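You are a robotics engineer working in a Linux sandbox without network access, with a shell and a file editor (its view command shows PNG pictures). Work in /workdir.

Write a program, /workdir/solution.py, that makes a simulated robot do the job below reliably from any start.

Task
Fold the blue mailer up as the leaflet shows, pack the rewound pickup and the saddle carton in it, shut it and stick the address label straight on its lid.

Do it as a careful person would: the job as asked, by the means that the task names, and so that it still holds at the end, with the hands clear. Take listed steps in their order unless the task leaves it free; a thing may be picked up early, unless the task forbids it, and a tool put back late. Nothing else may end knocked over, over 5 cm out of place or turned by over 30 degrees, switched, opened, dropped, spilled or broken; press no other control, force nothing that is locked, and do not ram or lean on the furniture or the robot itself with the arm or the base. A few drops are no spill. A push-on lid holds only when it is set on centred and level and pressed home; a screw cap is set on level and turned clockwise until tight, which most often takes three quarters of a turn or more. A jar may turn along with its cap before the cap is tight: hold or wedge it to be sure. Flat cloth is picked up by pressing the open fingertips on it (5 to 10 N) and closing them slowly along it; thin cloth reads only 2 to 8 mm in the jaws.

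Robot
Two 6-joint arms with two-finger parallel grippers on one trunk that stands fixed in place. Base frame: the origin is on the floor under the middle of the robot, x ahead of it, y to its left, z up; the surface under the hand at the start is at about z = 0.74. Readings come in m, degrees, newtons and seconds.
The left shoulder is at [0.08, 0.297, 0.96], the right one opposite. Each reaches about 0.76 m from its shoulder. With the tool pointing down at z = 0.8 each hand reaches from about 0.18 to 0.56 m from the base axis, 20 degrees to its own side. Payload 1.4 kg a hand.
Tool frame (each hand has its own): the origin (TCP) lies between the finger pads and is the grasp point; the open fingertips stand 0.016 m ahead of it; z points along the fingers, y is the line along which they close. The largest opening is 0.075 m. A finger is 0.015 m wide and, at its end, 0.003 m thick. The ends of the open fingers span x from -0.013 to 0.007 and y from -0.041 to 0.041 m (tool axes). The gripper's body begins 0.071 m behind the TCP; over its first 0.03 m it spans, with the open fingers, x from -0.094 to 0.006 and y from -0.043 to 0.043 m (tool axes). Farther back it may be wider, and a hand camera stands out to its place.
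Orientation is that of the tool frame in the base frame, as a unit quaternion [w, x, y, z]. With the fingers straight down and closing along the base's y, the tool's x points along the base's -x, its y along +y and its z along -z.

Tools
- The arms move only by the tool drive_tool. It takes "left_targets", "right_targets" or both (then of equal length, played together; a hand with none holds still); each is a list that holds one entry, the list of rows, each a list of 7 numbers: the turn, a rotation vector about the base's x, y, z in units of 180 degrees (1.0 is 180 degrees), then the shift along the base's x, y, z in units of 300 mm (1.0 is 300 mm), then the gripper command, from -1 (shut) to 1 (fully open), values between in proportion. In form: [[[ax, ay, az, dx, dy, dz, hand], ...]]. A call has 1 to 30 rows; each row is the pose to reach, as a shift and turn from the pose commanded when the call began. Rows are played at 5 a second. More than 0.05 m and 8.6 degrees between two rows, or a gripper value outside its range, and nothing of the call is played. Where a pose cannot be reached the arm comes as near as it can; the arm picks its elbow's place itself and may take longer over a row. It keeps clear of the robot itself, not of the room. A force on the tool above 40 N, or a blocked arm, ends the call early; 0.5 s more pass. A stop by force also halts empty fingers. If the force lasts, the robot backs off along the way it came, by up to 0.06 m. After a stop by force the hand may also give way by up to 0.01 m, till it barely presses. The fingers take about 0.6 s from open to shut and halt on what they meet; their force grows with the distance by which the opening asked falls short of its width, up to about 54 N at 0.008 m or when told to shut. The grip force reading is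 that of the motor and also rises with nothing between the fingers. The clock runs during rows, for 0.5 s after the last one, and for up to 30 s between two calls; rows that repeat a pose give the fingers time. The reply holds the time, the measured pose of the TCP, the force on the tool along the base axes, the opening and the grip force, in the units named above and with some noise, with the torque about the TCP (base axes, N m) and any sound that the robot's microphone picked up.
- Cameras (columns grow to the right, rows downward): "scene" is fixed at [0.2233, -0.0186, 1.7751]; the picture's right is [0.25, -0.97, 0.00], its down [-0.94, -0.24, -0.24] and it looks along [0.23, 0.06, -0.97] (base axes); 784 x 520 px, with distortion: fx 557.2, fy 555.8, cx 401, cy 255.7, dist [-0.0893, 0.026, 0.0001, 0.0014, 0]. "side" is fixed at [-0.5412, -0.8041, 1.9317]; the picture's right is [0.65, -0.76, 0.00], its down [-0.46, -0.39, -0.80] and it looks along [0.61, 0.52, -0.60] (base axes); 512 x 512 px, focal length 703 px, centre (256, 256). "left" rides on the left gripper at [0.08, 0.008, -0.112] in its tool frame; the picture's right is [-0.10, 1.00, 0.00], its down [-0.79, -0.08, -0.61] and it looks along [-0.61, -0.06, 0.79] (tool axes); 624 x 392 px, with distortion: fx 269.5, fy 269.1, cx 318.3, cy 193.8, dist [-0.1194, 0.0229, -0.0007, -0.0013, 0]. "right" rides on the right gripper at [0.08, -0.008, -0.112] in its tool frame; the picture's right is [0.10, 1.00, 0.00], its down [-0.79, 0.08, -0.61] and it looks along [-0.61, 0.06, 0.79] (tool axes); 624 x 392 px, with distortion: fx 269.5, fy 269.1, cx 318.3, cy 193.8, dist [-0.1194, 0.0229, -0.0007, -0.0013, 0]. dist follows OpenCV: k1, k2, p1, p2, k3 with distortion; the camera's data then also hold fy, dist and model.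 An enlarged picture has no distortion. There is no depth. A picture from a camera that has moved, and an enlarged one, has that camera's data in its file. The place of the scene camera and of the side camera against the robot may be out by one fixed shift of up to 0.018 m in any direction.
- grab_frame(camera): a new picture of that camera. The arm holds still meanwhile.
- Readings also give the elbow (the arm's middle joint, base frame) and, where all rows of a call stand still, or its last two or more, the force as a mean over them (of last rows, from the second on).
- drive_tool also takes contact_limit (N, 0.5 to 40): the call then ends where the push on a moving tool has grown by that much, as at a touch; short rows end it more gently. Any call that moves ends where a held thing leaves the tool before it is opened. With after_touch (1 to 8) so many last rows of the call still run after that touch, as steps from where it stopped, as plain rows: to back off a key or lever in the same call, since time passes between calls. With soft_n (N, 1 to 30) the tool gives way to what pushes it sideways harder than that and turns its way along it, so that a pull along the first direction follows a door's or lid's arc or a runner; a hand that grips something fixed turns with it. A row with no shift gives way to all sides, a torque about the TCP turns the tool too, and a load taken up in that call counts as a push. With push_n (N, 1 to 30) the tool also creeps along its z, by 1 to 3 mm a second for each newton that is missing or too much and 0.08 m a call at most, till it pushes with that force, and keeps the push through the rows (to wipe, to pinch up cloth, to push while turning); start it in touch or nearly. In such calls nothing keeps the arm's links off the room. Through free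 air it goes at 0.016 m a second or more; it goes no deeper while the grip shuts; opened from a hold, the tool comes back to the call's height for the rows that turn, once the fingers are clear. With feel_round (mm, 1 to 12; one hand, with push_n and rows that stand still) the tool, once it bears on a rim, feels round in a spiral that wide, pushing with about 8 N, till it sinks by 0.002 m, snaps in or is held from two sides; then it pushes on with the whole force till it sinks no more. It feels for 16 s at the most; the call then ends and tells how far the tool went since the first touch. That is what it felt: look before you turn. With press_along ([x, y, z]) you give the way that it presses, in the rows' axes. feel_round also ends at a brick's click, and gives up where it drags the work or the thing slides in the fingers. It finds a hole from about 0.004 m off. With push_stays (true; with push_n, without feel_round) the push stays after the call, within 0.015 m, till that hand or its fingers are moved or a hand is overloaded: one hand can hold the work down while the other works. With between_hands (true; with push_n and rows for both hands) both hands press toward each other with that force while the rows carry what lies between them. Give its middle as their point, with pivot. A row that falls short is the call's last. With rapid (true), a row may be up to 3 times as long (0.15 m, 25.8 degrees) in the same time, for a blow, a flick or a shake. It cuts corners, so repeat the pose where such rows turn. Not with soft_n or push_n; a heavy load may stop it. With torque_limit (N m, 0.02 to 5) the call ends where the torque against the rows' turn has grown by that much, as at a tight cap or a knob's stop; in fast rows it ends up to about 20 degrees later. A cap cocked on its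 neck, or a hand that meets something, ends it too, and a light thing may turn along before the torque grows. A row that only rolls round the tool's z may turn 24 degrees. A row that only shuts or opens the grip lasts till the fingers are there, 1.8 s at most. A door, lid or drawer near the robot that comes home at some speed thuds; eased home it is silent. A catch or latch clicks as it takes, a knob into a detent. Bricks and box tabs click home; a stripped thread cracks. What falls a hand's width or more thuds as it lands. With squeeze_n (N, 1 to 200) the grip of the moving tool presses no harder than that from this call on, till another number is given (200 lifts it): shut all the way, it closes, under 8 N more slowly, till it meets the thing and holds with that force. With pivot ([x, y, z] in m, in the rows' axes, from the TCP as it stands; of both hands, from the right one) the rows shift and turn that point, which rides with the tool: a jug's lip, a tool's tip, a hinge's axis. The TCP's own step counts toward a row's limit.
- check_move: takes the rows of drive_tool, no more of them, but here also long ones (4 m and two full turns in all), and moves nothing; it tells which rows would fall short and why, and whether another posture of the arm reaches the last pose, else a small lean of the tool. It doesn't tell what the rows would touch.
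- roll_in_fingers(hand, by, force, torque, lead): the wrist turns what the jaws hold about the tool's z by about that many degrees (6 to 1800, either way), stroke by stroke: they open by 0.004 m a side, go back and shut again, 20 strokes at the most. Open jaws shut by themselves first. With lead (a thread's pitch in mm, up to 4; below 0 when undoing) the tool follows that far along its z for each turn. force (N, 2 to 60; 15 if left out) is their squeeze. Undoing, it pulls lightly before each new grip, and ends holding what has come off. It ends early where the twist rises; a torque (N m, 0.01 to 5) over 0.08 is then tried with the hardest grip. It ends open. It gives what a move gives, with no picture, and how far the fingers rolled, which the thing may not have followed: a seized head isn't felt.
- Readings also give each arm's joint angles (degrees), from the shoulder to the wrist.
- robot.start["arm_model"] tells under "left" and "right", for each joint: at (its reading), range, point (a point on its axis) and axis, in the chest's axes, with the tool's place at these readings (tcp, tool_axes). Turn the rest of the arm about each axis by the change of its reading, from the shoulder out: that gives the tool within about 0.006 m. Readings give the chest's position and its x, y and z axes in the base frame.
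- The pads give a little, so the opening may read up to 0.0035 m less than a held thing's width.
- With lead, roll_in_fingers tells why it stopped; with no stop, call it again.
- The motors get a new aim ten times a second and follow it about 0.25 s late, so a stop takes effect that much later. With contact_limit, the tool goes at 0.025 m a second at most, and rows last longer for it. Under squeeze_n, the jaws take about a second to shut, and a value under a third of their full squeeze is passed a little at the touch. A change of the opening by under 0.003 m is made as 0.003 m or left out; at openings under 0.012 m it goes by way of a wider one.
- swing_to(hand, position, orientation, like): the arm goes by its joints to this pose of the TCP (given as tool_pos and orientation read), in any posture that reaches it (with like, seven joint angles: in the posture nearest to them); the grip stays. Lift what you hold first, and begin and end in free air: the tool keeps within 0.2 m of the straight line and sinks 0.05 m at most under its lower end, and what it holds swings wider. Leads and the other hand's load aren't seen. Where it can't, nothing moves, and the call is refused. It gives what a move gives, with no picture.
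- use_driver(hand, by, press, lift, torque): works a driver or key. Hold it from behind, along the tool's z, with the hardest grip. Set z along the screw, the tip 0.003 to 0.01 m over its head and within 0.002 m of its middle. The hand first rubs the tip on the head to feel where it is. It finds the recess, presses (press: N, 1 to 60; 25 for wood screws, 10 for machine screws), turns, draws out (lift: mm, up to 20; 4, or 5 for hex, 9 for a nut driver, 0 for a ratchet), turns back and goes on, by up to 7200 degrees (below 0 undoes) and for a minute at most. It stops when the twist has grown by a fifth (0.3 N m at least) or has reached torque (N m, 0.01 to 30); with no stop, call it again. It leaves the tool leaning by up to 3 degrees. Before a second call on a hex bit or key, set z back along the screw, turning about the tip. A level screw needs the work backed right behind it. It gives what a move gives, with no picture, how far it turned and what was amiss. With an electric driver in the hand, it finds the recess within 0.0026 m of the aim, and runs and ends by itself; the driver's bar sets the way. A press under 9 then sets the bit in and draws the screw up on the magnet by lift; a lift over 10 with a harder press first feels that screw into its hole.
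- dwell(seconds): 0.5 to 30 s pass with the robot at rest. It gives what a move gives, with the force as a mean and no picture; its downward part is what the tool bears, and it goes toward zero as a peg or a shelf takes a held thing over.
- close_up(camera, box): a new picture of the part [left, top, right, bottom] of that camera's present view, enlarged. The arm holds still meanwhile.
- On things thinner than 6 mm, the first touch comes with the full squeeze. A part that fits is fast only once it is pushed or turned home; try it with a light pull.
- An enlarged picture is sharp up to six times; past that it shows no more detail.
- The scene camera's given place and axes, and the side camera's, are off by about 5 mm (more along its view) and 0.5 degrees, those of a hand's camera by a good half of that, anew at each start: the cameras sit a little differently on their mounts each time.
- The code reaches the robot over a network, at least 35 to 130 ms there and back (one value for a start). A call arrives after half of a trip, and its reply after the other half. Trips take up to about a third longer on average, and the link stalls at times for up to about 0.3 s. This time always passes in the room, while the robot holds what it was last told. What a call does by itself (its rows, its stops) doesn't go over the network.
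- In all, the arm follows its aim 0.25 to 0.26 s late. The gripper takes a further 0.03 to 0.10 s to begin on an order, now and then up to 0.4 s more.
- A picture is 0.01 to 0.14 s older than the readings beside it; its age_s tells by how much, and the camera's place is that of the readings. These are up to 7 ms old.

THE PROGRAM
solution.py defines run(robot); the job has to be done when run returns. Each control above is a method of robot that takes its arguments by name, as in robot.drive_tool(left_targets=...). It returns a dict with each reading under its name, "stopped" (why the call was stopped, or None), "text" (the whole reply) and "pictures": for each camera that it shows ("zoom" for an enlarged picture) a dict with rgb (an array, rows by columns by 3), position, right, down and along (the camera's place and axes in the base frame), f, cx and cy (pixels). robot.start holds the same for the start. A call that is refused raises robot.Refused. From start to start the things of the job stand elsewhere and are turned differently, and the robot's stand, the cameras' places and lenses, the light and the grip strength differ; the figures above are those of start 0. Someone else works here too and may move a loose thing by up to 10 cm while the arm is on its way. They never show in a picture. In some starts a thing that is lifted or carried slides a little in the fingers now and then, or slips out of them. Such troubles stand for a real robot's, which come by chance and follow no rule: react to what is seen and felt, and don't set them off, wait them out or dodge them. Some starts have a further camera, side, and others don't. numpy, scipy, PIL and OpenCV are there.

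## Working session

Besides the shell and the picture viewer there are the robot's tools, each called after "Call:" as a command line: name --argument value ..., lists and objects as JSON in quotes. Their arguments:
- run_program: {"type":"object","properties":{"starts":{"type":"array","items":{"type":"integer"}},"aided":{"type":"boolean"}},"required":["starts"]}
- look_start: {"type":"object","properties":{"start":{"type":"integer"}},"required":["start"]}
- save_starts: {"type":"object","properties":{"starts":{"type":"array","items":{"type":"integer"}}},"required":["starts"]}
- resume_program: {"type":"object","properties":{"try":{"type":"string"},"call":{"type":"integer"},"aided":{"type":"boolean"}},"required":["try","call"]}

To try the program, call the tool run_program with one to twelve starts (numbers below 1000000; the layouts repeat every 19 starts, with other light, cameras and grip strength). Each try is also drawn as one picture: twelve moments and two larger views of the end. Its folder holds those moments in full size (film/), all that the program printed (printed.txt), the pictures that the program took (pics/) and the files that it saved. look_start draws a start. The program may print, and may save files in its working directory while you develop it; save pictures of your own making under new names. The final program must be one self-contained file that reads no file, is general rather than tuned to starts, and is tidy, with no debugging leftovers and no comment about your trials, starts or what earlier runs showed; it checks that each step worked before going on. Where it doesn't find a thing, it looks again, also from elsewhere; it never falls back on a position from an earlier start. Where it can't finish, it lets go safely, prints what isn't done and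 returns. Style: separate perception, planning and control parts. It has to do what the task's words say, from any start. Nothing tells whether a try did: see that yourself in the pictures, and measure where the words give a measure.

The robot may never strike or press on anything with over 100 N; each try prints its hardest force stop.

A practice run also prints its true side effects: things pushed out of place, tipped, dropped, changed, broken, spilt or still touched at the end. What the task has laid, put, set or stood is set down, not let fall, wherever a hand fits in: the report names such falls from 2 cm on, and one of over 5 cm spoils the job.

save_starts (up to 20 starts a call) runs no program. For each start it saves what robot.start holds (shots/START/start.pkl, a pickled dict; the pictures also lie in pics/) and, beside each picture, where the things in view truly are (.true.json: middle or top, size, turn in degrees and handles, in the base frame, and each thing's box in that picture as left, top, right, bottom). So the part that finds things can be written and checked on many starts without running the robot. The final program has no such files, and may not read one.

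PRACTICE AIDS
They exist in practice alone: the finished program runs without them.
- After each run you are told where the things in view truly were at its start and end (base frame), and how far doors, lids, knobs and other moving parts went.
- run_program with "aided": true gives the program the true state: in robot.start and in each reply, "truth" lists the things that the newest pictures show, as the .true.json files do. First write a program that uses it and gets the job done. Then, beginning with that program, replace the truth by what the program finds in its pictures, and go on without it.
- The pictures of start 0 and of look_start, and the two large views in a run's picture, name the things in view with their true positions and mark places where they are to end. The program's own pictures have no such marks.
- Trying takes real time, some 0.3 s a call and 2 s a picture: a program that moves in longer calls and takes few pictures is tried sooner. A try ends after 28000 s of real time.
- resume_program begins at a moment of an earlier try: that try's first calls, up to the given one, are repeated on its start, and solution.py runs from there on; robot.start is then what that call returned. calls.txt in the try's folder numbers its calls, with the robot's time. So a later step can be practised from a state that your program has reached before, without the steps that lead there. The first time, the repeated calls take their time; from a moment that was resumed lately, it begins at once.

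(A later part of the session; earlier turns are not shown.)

```bash
cd /workdir; cat src/70_job.py; cat dev/job.py dev/harness.py dev/mk.sh dev/dry.py dev/fake.py dev/e34.py dev/out.sh
```

```text
# ======================================================================================
# The job
# ======================================================================================

CALIBRATION_POSES = [(0, 0, 0, 0, 170), (25, 30, 80, -30, 110), (-20, -30, 70, 30, 120), (30, -25, -20, 0, 100),
                     (-15, 30, -70, 20, 120), (20, 0, -100, -20, 130), (-25, 0, 20, 40, 90), (35, 10, 110, 0, 90)]


class Worker:
    """What all steps share: the state of the things, moves through free air, holding and shifting the mailer."""

    def __init__(self, robot):
        self.rig = Rig(robot)
        self.room = Room()
        self.mailer = Mailer(pose(WORK_AREA))
        self.doubts = dict.fromkeys(PANELS, 1.0)
        self.things = {}
        self.pins = {}
        self.fast = {}
        self.packed = {}

    def note(self, name, frame):
        self.things[name], self.room.blocks[name] = frame, obstacle(name, frame)

    def observe(self, camera):
        """Look at the mailer and take it as this camera has it; gives whether it was made out."""
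        rig = self.rig
        view = rig.look(camera) if camera in HANDS else rig.look(camera, self.mailer.point(0, 20, 40), 230)
        solid = np.concatenate([view.arms] + [spheres_in(name, self.mailer.frame @ berth) for name, berth in self.packed.items()])
        doubts = {name: max(doubt, 2 + 3 * (self.mailer.angles[name] > 8)) for name, doubt in self.doubts.items()}
        fast = self.fast | ({} if self.mailer.angles["base"] else {"base": 0})
        sight = see_mailer(view, self.mailer.folded(fast), solid, doubts | dict.fromkeys(fast, 1e-6))
        if sight.good:
            self.mailer = sight.levelled(rig.tip(camera)[:3, 3] if camera in HANDS else self.mailer.point(0, 0))
            self.mailer = self.mailer.folded(fast)
            self.doubts = sight.doubts
        return sight.good

    def go(self, hand, goal, opening):
        rig = self.rig
        for _ in range(3):
            start = rig.tip(hand), rig.grip[hand]
            if rig.follow(hand, plan_route(rig.arms[hand], self.room, self.mailer, start, (goal, opening), rig.balls(OTHER[hand]))):
                return
        raise Trouble(f"the {hand} arm does not get through")

    def park(self, hand, opening=0.0):
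        self.unpin(hand)
        goal = natural_pose(self.rig.arms[hand], (300, -SIDE[hand] * 430, 1000), 14)
        if np.linalg.norm((goal - self.rig.tip(hand))[:3, 3]) > 30:
            self.go(hand, goal, opening)

    def make_room(self, hand, stops):
        """Take the other hand away if it is near these stops."""
        if OTHER[hand] not in self.pins and gaps(swept(self.rig.arms[hand], stops[::2]), self.rig.balls(OTHER[hand])).min() < 35:
            self.park(OTHER[hand])

    def pinning(self, hand):
        """The spheres of the other arm if it holds the card down."""
        return self.rig.balls(OTHER[hand]) if OTHER[hand] in self.pins else None

    def still_helps(self, way, stops):
        """Whether the other hand presses the card down well enough for a way's stops where it is."""
        rig, hand = self.rig, OTHER[way.hand]
        old, arm = self.pins.get(hand, [None])[0], rig.arms[way.hand]
        return (old and any(np.linalg.norm(old.mailer.point(x, y) - old.pose[:3, 3]) < 12 for x, y, _ in way.spots)
                and all(self.room.slack(rig.balls(hand), stop.mailer, old.touch)[0] > -3 for stop in stops[::2])
                and plan_stroke(arm, self.room, stops) + 1 > plan_stroke(arm, self.room, stops, rig.balls(hand)))

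    def help_with(self, way):
        """Have the other hand hold the mailer as a way needs it, or go out of the way."""
        hand, stops = OTHER[way.hand], sum(way.strokes(self.mailer), [])
        if not way.spots and not way.holds:
            self.park(hand)
        elif not self.still_helps(way, in_place(stops)):
            help_ = best_help(self.rig.arms, self.room, way, stops)[1]
            if help_ is None:
                raise Trouble("no way to hold the mailer")
            for either in HANDS:
                self.unpin(either)
            self.pin(hand, help_) if way.spots else self.hold(help_)

    def pin(self, hand, pin):
        self.make_room(hand, [pin])
        self.go(hand, pose(15 * Z) @ pin.pose, 0)
        self.rig.follow(hand, [Stop(pin.pose, self.mailer, 0, -Z, speed=30), pin])
        self.pins[hand] = [pin, Stop(pin.pose, self.mailer, speed=40), Stop(pose(15 * Z) @ pin.pose, self.mailer)]

    def hold(self, way):
        """Have a hand do a way's strokes but for leaving the card."""
        self.approach(way.hand, sum(self.choose([way])[1], []))
        take, there, back = self.choose([way])[1]
        self.play(way.hand, take, hold=3)
        self.play(way.hand, there, hold=3)
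        self.pins[way.hand] = (take + there)[-1:] + back

    def unpin(self, hand):
        if hand in self.pins:
            self.rig.follow(hand, self.pins.pop(hand)[1:])

    def choose(self, ways, others=None):
        """The best of some ways and its strokes."""
        cost, way, strokes = best_way(self.rig.arms, self.room, self.mailer, ways, others)
        if way is None:
            raise Trouble("no way to reach the card")
        return way, strokes

    def way_for(self, *steps):
        """The way to do the first of some steps, after sliding the mailer to a better place if need be."""
        for attempt in range(4):
            cost, way, _ = best_way(self.rig.arms, self.room, self.mailer, steps[0](self.mailer), helped=True)
            if cost < 6 + 2 * attempt:
                break
            goal = place_for(self.rig.arms, self.room, self.mailer, steps)
            if goal is None or np.allclose(goal, self.mailer.frame):
                break
            self.slide(goal)
        if way is None:
            raise Trouble("no place for the mailer where the card can be reached")
        return way

    def carrying(self, ways, goal):
        """The best of some grips, with the mailer slid to a place or as near to it as one grip allows."""
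        for share in (1, 0.75, 0.5, 0.3) if goal is not None else ():
            part_way = blend(self.mailer.frame, goal, share)
            way = best_way(self.rig.arms, self.room, self.mailer, [carried(way, part_way) for way in ways])[1]
            if way:
                return way
        return None

    def slide(self, goal):
        way = self.carrying(holding_ways(self.mailer), goal)
        if way is None:
            raise Trouble("no way to slide the mailer")
        self.perform(way)

    def approach(self, hand, stops):
        """Bring a hand to the first of some stops and look at the mailer from there."""
        self.unpin(hand)
        self.make_room(hand, stops)
        self.go(hand, stops[0].pose, stops[0].opening)
        self.observe(hand)

    def play(self, hand, stops, hold=1):
        if stops:
            self.rig.follow(hand, stops, hold)
            self.expect(stops[-1].mailer)

    def expect(self, mailer):
        self.doubts |= {name: 12.0 for name in PANELS if abs(mailer.angles[name] - self.mailer.angles[name]) > 4}
        self.mailer = mailer

    def perform(self, way, seconds=0, finish=None):
        """Take up the card, bend it, hold it so for a while or finish it off, and leave it."""
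        hand, other = way.hand, OTHER[way.hand]
        if way.lifts and self.mailer.rise(way.lifts) < 6:
            self.perform(self.choose(pry_ways(self.mailer, way.lifts))[0])
        slides = not np.allclose(way.strokes(self.mailer)[-1][-1].mailer.frame, self.mailer.frame)
        self.unpin(hand)
        self.help_with(way)
        self.approach(hand, sum(self.choose([way], None if slides else self.pinning(hand))[1], []))
        take, there, back = self.choose([way], None if slides else self.pinning(hand))[1]
        self.play(hand, take, hold=2)
        if slides:
            self.park(other)
        self.play(hand, there)
        if seconds:
            self.rig.wait(seconds)
        if finish:
            finish(hand, there[-1])
        self.play(hand, back)
        self.observe(hand)

    def spot(self, name, camera, reach=30, yaws=np.arange(-24, 25, 8)):
        """Look for a thing round where it was, and take it as this camera has it; gives whether it was seen."""
        was = self.things[name]
        view = self.rig.look(camera) if camera in HANDS or reach > 150 else self.rig.look(camera, was[:3, 3], reach + 70)
        frame = find_figure(view, name, was[:3, 3], reach, yaw_of(was) + yaws)
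        if frame is not None:
            self.note(name, frame)
        return frame is not None

    def search(self, name):
        """Find a thing that is not where it was, with the arms out of the way."""
        for hand in HANDS:
            self.park(hand)
        if not any(self.spot(name, "scene", reach, np.arange(-88, 89, 8)) for reach in (130, 400)):
            raise Trouble(f"the {name} is not to be seen")

    def picks(self, name):
        """The ways in which a thing can be picked up where it lies, once the mailer is out of the way."""
        elsewhere = self.mailer.moved(pose((2000, 0, TABLE)))
        return [way for way in pick_ways(name, self.things[name]) if best_way(self.rig.arms, self.room, elsewhere, [way])[1]]

    def holds(self, hand, name):
        return abs(self.rig.opening(hand) + 1 - SIZES[name][1]) < 3.5

    def fetch(self, way):
        """Grip a thing where the hand's camera sees it and lift it; gives its pose in the hand."""
        hand, (name, was, pitch, roll, _) = way.hand, way.details
        above = way.strokes(self.mailer)[0][0]
        self.park(OTHER[hand])
        self.unpin(hand)
        self.go(hand, above.pose, above.opening)
        if self.spot(name, hand) and np.linalg.norm((self.things[name] - was)[:3, 3]) < 15:
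            take, lift, _ = pick_stroke(self.mailer, name, self.things[name], pitch, roll)
            self.play(hand, take, hold=4)
            self.play(hand, lift)
            if self.holds(hand, name):
                return inverse(take[-1].pose) @ self.things[name]
            self.play(hand, take[::-1])
        self.search(name)
        raise Setback(f"the {name} was not gripped")

    def transfer(self, way):
        """Take a thing to its place."""
        hand, arm, name = way.hand, self.rig.arms[way.hand], way.details[0]
        in_hand, (_, (_, *there), back) = self.fetch(way), way.strokes(self.mailer)
        del self.room.blocks[name]
        arm.load = apply(in_hand, box_corners(np.maximum(np.subtract(SIZES[name], 18), 0), (0, 0, 12))[::2])
        self.go(hand, there[0].pose, there[0].opening)
        arm.load = NO_LOAD
        if not back[0].apart and self.observe(hand):
            there, back = ([stop.at(self.mailer.frame) for stop in stops] for stops in (there, back))
        self.play(hand, there)
        arrived = self.holds(hand, name)
        self.play(hand, back[:1], hold=3)
        self.play(hand, back[1:])
        placed = back[0].pose @ in_hand
        self.note(name, flat_pose(*placed[:2, 3], yaw_of(placed), TABLE))
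        if not arrived:
            self.search(name)
            raise Setback(f"the {name} slipped out of the fingers")
        if not back[0].apart:
            self.packed[name] = inverse(self.mailer.frame) @ self.things[name]
            del self.room.blocks[name]

    def clear_table(self):
        """Set the things that are to be packed aside, if they lie where the work will be."""
        for name in sorted(ITEMS, key=lambda name: distance_from_work(self.mailer, self.things[name])):
            now = max(FAR_ENOUGH - distance_from_work(self.mailer, self.things[name]), 0) / 12
            places = [place for place in parking_places(self.rig.arms["left"], self.room, self.mailer, name) if place[1] < now - 2.5]
            if places:
                self.transfer(self.choose(transfer_ways(self.picks(name), places[:40:2]))[0])


class Folder(Worker):
    """The steps of the leaflet."""

    def raise_walls(self):
        self.perform(self.way_for(raise_ways, lay_ways), 8)
        self.lay_down()
        self.perform(self.way_for(front_ways, overfold_ways), 15)
        self.perform(self.way_for(overfold_ways), 15)

    def lay_down(self):
        self.perform(self.choose(tip_ways(self.mailer))[0])
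        ways = lay_ways(self.mailer)
        goal = place_for(self.rig.arms, self.room, ways[0].strokes(self.mailer)[-1][-1].mailer, [front_ways, overfold_ways])
        self.perform(self.carrying(ways, goal) or self.choose(ways)[0])

    def fold_ears(self):
        for side, wall in itertools.product(HANDS, ("back", "front")):
            self.perform(self.way_for(functools.partial(ear_ways, wall=wall, side=side)), 4)

    def roll_side(self, side):
        steps = [functools.partial(ways, side=side) for ways in (stand_ways, roll_ways)]
        self.perform(self.way_for(*steps), 4)
        self.perform(self.way_for(steps[1]), finish=functools.partial(self.latch, side))

    def pack(self):
        def step(name):
            picks = self.picks(name)
            return lambda mailer: transfer_ways(picks, berths(mailer, name))

        self.transfer(self.way_for(*(step(name) for name in ITEMS if name not in self.packed)))

    def latch(self, side, hand, pinch):
        """Pinch a rolled wall so that its tab lies over the slot; then lightly, and slide down it to drag the tab in."""
        def at(down, opening, force=0.0):
            return Stop(pose(-down * Z) @ pinch.pose, self.mailer, opening, -force * Z, speed=30)

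        rig, clicks = self.rig, self.rig.clicks
        for squeeze in (11, 9, 14):
            rig.follow(hand, [at(0, 0)], 5)
            rig.follow(hand, [at(0, 15)], 3)
            rig.follow(hand, [at(0, 0)], 8, squeeze_n=squeeze)
            for force in (10, 15, 20, 25):
                rig.follow(hand, [at(force / 2.5, 0, force)], 2)
                if pinch.pose[2, 3] - rig.tip(hand)[2, 3] > 10:
                    break
            rig.follow(hand, [at(14, 0), at(14, 15), at(0, 15)], squeeze_n=200)
            if rig.clicks > clicks:
                self.fast |= dict.fromkeys([*side_creases(side), f"{side} front ear", f"{side} back ear"], 90)
                return
# ---------------- dev job
class Job(Folder):
    def __init__(s,robot): Worker.__init__(s,Spy(robot))
    def survey(s):
        v=s.rig.look('scene'); s.room=Room((),*table_edges(v)); ey=s.room.left_edge
        s.note('leaflet',find_figure(v,'leaflet',(660,0),220,np.arange(-110,-69,3))); s.note('feeder',find_figure(v,'feeder',(450,-330),220,np.arange(-150,-29,6)))
        for n in ITEMS: s.note(n,find_figure(v,n,(400,ey-230),240,np.arange(0,180,8)))
    def observe(s,cam='scene'):
        old=s.mailer; dd=dict(s.doubts); look=s.rig.look; got=[]
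        s.rig.look=lambda *a: got.append(look(*a)) or got[-1]
        t=time.time(); ok=Worker.observe(s,cam); del s.rig.look; spy=s.rig.robot; keep(s,got[0],old,dd); d=inverse(old.frame)@s.mailer.frame; A=s.mailer.angles
        if 'blue mailer' in spy.truth: s.fix=s.mailer.frame@inverse(spy.frame()) if ok and spy.truth['blue mailer']['tilt']<3 else s.fix
        T={k:a for k,a in spy.angles().items() if k in spy.fresh}
        print(f'[{spy.n}] {"seen" if ok else "UNSEEN"} {cam[0]} d{np.round(d[:3,3]).astype(int).tolist()}y{yaw_of(d):.0f}'.replace(', ',','),' '.join(f'{SHORT[k]}={a:.0f}'+(f'?{s.doubts[k]:.0f}' if s.doubts[k]>6 else '')+(f'!{T[k]:.0f}' if abs(T.get(k,a)-a)>4 else '') for k,a in A.items() if abs(a)>3.5 or abs(T.get(k,a)-a)>4))
        return ok
    def choose(s,ways,others=None):
        t=time.time()
        try: way,st=Worker.choose(s,ways,others)
        except Trouble: diagnose(s,ways,8,others); raise
        if way is getattr(s,'last',None): return way,st
        s.last=way; print(f'way {way.hand} {way.maker.__name__}{str([d for d in way.details if not isinstance(d,(dict,np.ndarray))]).replace(" ","")} {time.time()-t:.0f}s',s.attitude(sum(st,[]))); return way,st
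    def pin(s,hand,pin): Worker.pin(s,hand,pin); s.show('pin '+s.attitude([pin])+' ',hand,pin)
    def true_item(s,name):
        t=s.rig.robot.truth.get({'pickup':'rewound pickup','carton':'saddle carton','feeder':'label feeder'}[name]); return f"{np.round(np.array(t['centre'])*1000).astype(int).tolist()} {t['yaw']:.0f} t{t.get('tilt')}" if t else '-'
    def transfer(s,way):
        name=way.details[0]; print('transfer',way.hand,way.details[2:4]); Worker.transfer(s,way); b=s.things[name]; print('moved',name,'->',b[:2,3],round(yaw_of(b))); checkpoint(s,s.rig,str(s.rig.robot.n))
    def spot(s,name,cam,*a):
        was=s.things[name]; ok=Worker.spot(s,name,cam,*a); b=s.things[name]; print(f'[{s.rig.robot.n}] spot',name,cam,ok,b[:2,3],round(yaw_of(b)),'d',(b-was)[:2,3],'true',s.true_item(name)); return ok
    def show(s,tag,hand,stop=None):
        rig=s.rig; spy=rig.robot; I=inverse(s.mailer.frame); T=I@rig.tip(hand); m=I@s.fix@spy.frame(); want=(stop.mailer if stop else s.mailer).angles
        e=I[:3,:3]@(rig.tip(hand)-stop.pose)[:3,3] if stop else np.zeros(0); r=lambda v:str(np.round(v).astype(int).tolist()).replace(' ','')
        print(f'[{spy.n}] {tag} {hand[0]}{r(T[:3,3])} e{r(e)} F{r(I[:3,:3]@rig.force(hand))} o{rig.opening(hand):.1f} M{r(m[:2,3])}y{yaw_of(m):.0f}t{spy.truth["blue mailer"]["tilt"]}',
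              ' '.join(f'{SHORT[k]}={a:.0f}/{want[k]:.0f}' for k,a in spy.angles().items() if k in spy.fresh and max(abs(a-s.mailer.angles[k]),abs(a-want[k]))>4.5))
    def attitude(s,stops):
        I=inverse(s.mailer.frame); f=lambda v: f'{np.degrees(np.arctan2(v[1],v[0])):.0f}'
        o=[f'{np.degrees(np.arccos(-T[2,2])):.0f}@{f(-T[:3,2])}c{f(T[:3,0])}' for T in (I@x.pose for x in stops)]
        o=[x for i,x in enumerate(o) if i==0 or x!=o[i-1]]
        return ' '.join(o if len(o)<7 else [o[int(i)] for i in np.linspace(0,len(o)-1,6)])
    def zoom(s,h,name,r=35): save(s.rig.look(h,s.rig.tip(h)[:3,3],r),name)
    def play(s,hand,stops,hold=1):
        every=getattr(s,'every',99)
        for i in range(0,len(stops),every):
            part=stops[i:i+every]; s.rig.follow(hand,part,hold); s.show(f'{i+len(part)}/{len(stops)}',hand,part[-1])
        if stops: s.expect(stops[-1].mailer)
    def perform(s,way,*a,**k):
        Worker.perform(s,way,*a,**k); checkpoint(s,s.rig,str(s.rig.robot.n))
    def way_for(s,*steps):
        t=time.time(); c=best_way(s.rig.arms,s.room,s.mailer,steps[0](s.mailer),helped=True)[0]
        if c>6: print('cost',round(c,1)); diagnose(s,steps[0](s.mailer),2)
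        w=Worker.way_for(s,*steps)
        if time.time()-t>8: print(f'way_for {c:.1f} {time.time()-t:.0f}s')
        return w
    def slide(s,goal):
        print('slide to',goal[:2,3],round(yaw_of(goal)),'from',s.mailer.frame[:2,3],round(yaw_of(s.mailer.frame))); Worker.slide(s,goal)
def keep(j,v,old,doubts):
    spy=j.rig.robot; os.makedirs('views',exist_ok=True)
    d={k:getattr(v,k) for k in ('frame','given','focal','centre','dist','hand')}; d['jpg']=cv2.imencode('.png',v.rgb)[1]
    d|=dict(truth=j.mailer.frame,angles=j.mailer.angles|{k:a for k,a in spy.angles().items() if k in spy.fresh},fresh=set(spy.fresh),guess=(old.frame,old.angles),doubts=doubts,balls=[j.rig.balls(h)[0] for h in HANDS],things=dict(j.things))
    pickle.dump(d,open(f'views/{spy.n:03d}.pkl','wb'))
def resume(robot,path):
    j,spy=restore(robot,'/workdir/runs/'+path); j.rig.robot=spy; j.rig.reply=robot.start; j.mailer=j.mailer.folded({})
    for a in j.rig.arms.values(): a.load=NO_LOAD
    upgrade(j)
    if not hasattr(j,'things'): j.things={}; j.pins={}; j.scene0=None; j.survey()
    return j
def why(arm,room,stops,others=None):
    for i,st in enumerate(stops):
        ok=np.flatnonzero(np.isfinite(st.cost)); q,js=arm.solve(st.poses[ok]); g=js>4; o=f'stop {i}: n {len(ok)} joints ok {g.sum()} (best {js.max(initial=-99):.0f})'
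        if g.any():
            b=arm.balls(q[g],st.opening); sl=room.slack(b,st.mailer,st.touch,st.ignore,others); k=sl.argmax(); o+=f' room ok {(sl>-3).sum()} (best {sl.max():.1f})'
            if sl.max()<0:
                c=b[k]; parts={n:st.mailer.distances(c,[n])-BALL_RADII-(CLEAR_IN_TOUCH if n in st.touch else CLEAR) for n in PANELS if n not in st.ignore}
                parts|={n:B.distances(c)-BALL_RADII-CLEAR for n,B in (room.blocks|{'platform':PLATFORM}).items() if n not in st.ignore}
                parts['table']=c[:,2]-BALL_RADII-TABLE-(CLEAR_IN_TOUCH if 'table' in st.touch else CLEAR)
                o+=' '+' '.join(f'{n}:{v.min():.0f}(back {BALL_BACK[v.argmin()]:.0f})' for n,v in parts.items() if v.min()<0)
            if (sl>-3).any(): continue
        print(o)
    for n in range(1,len(stops)+1):
        if not np.isfinite(plan_stroke(arm,room,stops[:n],others)): print('dies at',n-1); break
    I=inverse(stops[0].mailer.frame); f=lambda v: f'{np.degrees(np.arctan2(v[1],v[0])):.0f}'
    for k in (max(n-2,0),n-1):
        st=stops[k]; c=rate(arm,room,st,np.arange(len(st.cost)),others); o=np.argsort(c)[:8]
        print(k,np.isfinite(c).sum(),[f'{np.degrees(np.arccos(-T[2,2])):.0f}@{f(-T[:3,2])}c{f(T[:3,0])}:{x:.1f}' for T,x in zip(I@st.poses[o],c[o])])
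def reason(arm,room,st,others=None):
    ok=np.flatnonzero(np.isfinite(st.cost)); q,js=arm.solve(st.poses[ok]); g=js>4
    if not g.any():
        k=js.argmax(); d=np.degrees(np.minimum(q[k]-arm.limits[:,0],arm.limits[:,1]-q[k])); return f'j{d.argmin()}:{js[k]:.0f}'
    b=arm.balls(q[g],st.opening); sl=room.slack(b,st.mailer,st.touch,st.ignore,others); c=b[sl.argmax()]
    if sl.max()>-3: return 'turn'
    parts={SHORT.get(n,n):st.mailer.distances(c,[n])-BALL_RADII-(CLEAR_IN_TOUCH if n in st.touch else CLEAR) for n in PANELS if n not in st.ignore}
    parts|={n:B.distances(c)-BALL_RADII-(14 if n=='platform' else CLEAR) for n,B in (room.blocks|{'platform':PLATFORM}).items() if n not in st.ignore}
    parts['table']=c[:,2]-BALL_RADII-TABLE-(CLEAR_IN_TOUCH if 'table' in st.touch else CLEAR)
    n=min(parts,key=lambda n:parts[n].min()); return f'{n}:{parts[n].min():.0f}b{BALL_BACK[parts[n].argmin()]:.0f}'
def diagnose(j,ways,n=8,others=None):
    got=[]
    for w in ways:
        k,h,c=[d for d in w.details if not isinstance(d,(dict,np.ndarray))],w.hand,w.cost
        stops=sum(w.strokes(j.mailer),[]); arm=j.rig.arms[h]
        bad=[i for i,st in enumerate(stops) if not np.isfinite(rate(arm,j.room,st,np.flatnonzero(np.isfinite(st.cost)),others)).any()]
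        got.append((len(bad)+c/10,h,k,bad,stops))
    for _,h,k,bad,stops in sorted(got,key=lambda g:g[0])[:n]:
        print(h[0],k,len(stops),' '.join(f'{i}={reason(j.rig.arms[h],j.room,stops[i],others)}' for i in bad[:7]) or f'{plan_stroke(j.rig.arms[h],j.room,stops,others):.1f}')
def upgrade(j):
    if not hasattr(j,'doubts'): j.doubts=dict.fromkeys(PANELS,2.)
    j.rig.__dict__.setdefault('clicks',0); j.__dict__.setdefault('fast',{}); j.__dict__.setdefault('packed',{}); j.every=99
    for h,p in getattr(j,'pins',{}).items():
        if not isinstance(p,list): j.pins[h]=[p,Stop(p.pose,j.mailer,p.opening,speed=40),Stop(pose(15*Z)@p.pose,j.mailer,p.opening)]
# ---------------- dev harness
import signal, pickle, os, time, json
np.set_printoptions(precision=1, suppress=True, linewidth=200)
def watchdog(sec):
    def boom(*a): raise RuntimeError('watchdog')
    signal.signal(signal.SIGALRM,boom); signal.alarm(sec)
SHORT={n:''.join(w[0] for w in n.split()) if ' ' in n else n for n in PANELS}
def truth_name(n):
    return n.replace('blue mailer ','').replace('wall top','top').replace(' wall','').replace('lid wing','wing').replace(' flap','')
class Spy:
    def __init__(s,robot):
        s.robot=robot; s.start=robot.start; s.n=0; s.truth={}; s.fresh=set(); s.take(robot.start); s.Refused=getattr(robot,'Refused',Exception); s.hist=[]
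    def take(s,r):
        if 'truth' in r:
            s.fresh=set()
            for t in r['truth']: s.truth[truth_name(t['name'])]=t; s.fresh.add(truth_name(t['name']))
    def __getattr__(s,k):
        f=getattr(s.robot,k)
        def call(**kw):
            r=f(**kw); s.n+=1; s.take(r)
            if k!='check_move':
                extra=[l for l in r['text'].split('\n') if not l.startswith(('time','left_','right_','chest','left joints','right joints','taken','stops so far')) and 'f, cx' not in l]
                if r['stopped'] or extra: print(f'  !![{s.n}]',r['stopped'],[e[:170] for e in extra])
            return r
        return call
    def frame(s):
        t=s.truth['blue mailer']; return flat_pose(t['centre'][0]*1000,t['centre'][1]*1000,t['yaw'],TABLE)@pose((0,-51.5*(1-cos(t.get('tilt',0))),0))
    def angles(s): return {k:t['now'] for k,t in s.truth.items() if 'now' in t and k in CREASES}
def rep(rig,M,tag=''):
    s=rig.robot; I=inverse(M); o=f'[{s.n}] {tag:9s}'
    for h in HANDS:
        t=rig.tip(h)
        if t[2,3]<880: o+=f' {h[0]}{np.round((I@t)[:3,3]).astype(int)}e{I[:3,:3]@(t-rig.aim(h))[:3,3]}F{I[:3,:3]@rig.force(h)}'.replace('  ',' ')
    if 'blue mailer' in s.truth:
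        m=s.truth['blue mailer']; o+=f' M{np.round(apply(I,np.array(m["centre"])*1000)).astype(int)}y{wrap(m["yaw"]-yaw_of(M)):.0f}t{m["tilt"]}'
    print(o,' '.join(f'{SHORT[k]}{"=" if k in s.fresh else "~"}{a:.0f}' for k,a in s.angles().items() if abs(a)>0.9))
def save(view,name): cv2.imwrite(name+'.jpg',view.rgb[:,:,::-1])
def checkpoint(obj,rig,name):
    obj.last=None; spy=rig.robot; rig.robot=None; rig.reply={k:v for k,v in rig.reply.items() if k!='pictures'}
    sg=rig.calibration.sightings; rig.calibration.sightings=[]
    with open(f'ck_{name}.pkl','wb') as f: Pk(f).dump((obj,spy.n,spy.truth))
    rig.robot=spy; rig.calibration.sightings=sg; print(f'CK {name} {spy.n}')
class Pk(pickle.Pickler):
    def persistent_id(s,o):
        if isinstance(o,type) and globals().get(o.__name__) is o and o.__module__ not in ('builtins',) and not o.__module__.startswith(('scipy','numpy')): return o.__name__
    def reducer_override(s,o):
        c=type(o)
        if globals().get(c.__name__) is c and not c.__module__.startswith(('scipy','numpy','builtins')):
            import copyreg; return copyreg._reconstructor,(c,object,None),o.__dict__
        return NotImplemented
class Un(pickle.Unpickler):
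    def persistent_load(s,n): return globals()[n]
def restore(robot,path):
    obj,n,truth=Un(open(path,'rb')).load(); spy=Spy(robot); spy.n=n; spy.truth=truth|spy.truth; return obj,spy
def tool(M,p,lean,cam):
    z=-unit(lean); x=np.asarray(cam,float); x=unit(x-z*(x@z))
    return M@pose(p,np.c_[x,np.cross(z,x),z])
#!/bin/bash
cd /workdir; cat src/*.py dev/harness.py dev/job.py "$@" > solution.py; python3 -m py_compile solution.py; date +%T
import sys
exec(open('/workdir/solution.py').read()); exec(open('/workdir/dev/fake.py').read()); exec(open('/workdir/dev/sv.py').read())
os.makedirs('/tmp/dry',exist_ok=True); os.chdir('/tmp/dry'); N=int(sys.argv[1])
def resume(robot,path):
    job,spy=restore(robot,'/workdir/runs/'+path); job.rig.robot=spy; job.mailer=job.mailer.folded({})
    robot.r=robot.r|{k:v for k,v in job.rig.reply.items() if k not in('truth','text')}; spy.truth=Un(open('/workdir/runs/'+path,'rb')).load()[2]
    if not hasattr(job,'things'): job.things={}; job.pins={}; job.room=layout_room(N)[0]; job.things=pickle.load(open('/workdir/dev/rooms.pkl','rb'))[N]['things']
    upgrade(job)
    for a in job.rig.arms.values(): a.load=NO_LOAD
    return job
save=Rig.look=Job.zoom=Job.show=lambda *a,**k:None
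def _obs(s,*a): s.doubts=dict.fromkeys(PANELS,2.); return True
Job.observe=_obs
Rig.tip=lambda s,h: s.want[h] if h in getattr(s,'want',{}) else s.read_tip(h)
_follow=Rig.follow
def follow(s,h,st,*a,**k):
    r=_follow(s,h,st,*a,**k); s.want=getattr(s,'want',{})|{h:st[-1].pose}; s.clicks+=1; return r
Rig.follow=follow
Job.spot=Job.holds=lambda *a:True
def checkpoint(*a): pass
f=Fake(N); run(f); print('sim s',f.rows/5)
class Fake:
    """Perfect tracking, no physics, no pictures."""
    def __init__(s,n):
        import glob
        s.start=pickle.load(open(f'/workdir/shots/{n}/start.pkl','rb')); t={}
        for f in glob.glob(f'/workdir/shots/{n}/pics/*.true.json'):
            d=json.load(open(f))
            for x in (d if isinstance(d,list) else d.get('things',d)): t[x['name']]=x
        s.start['truth']=list(t.values()); s.r={k:v for k,v in s.start.items() if k not in('pictures','truth')}; s.r['text']='time'; s.rows=0
    def drive_tool(s,**kw):
        for h in HANDS:
            if h+'_targets' in kw:
                rows=np.array(kw[h+'_targets'][0]); s.rows+=len(rows); r=rows[-1]; w,x,y,z=s.r[h+'_orientation']
                q=(Rotation.from_rotvec(r[:3]*np.pi)*Rotation.from_quat([x,y,z,w])).as_quat()
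                s.r=s.r|{h+'_orientation':[q[3],*q[:3]],h+'_tool_pos':np.array(s.r[h+'_tool_pos'])+r[3:6]*.3,h+'_opening':(r[6]+1)*.0375}
        return s.r
    def dwell(s,seconds): s.rows+=5*seconds; return s.r
def fake_job(n):
    j=Job(Fake(n)); j.mailer=Mailer(j.rig.robot.frame()); j.fix=np.eye(4); j.truth_blocks()
    for h in HANDS: j.park(h)
    return j
def run(robot):
    watchdog(900)
    j=resume(robot,'063_start3/ck_box.pkl'); rig=j.rig; spy=rig.robot
    rig.command['left']=rig.read_tip('left')
    for i in range(5):
        if len(j.packed)<2:
            try: j.pack()
            except Setback as e: print(e)
    j.park('right'); j.park('left'); j.observe('scene'); checkpoint(j,rig,'packed')
#!/bin/bash
cd /workdir; n=$(ls -d runs/* | tail -1 | cut -c1-8); for d in ${n}_*; do echo "== $d"; cut -c1-${1:-250} $d/printed.txt | tail -${2:-70}; done; date +%T
```

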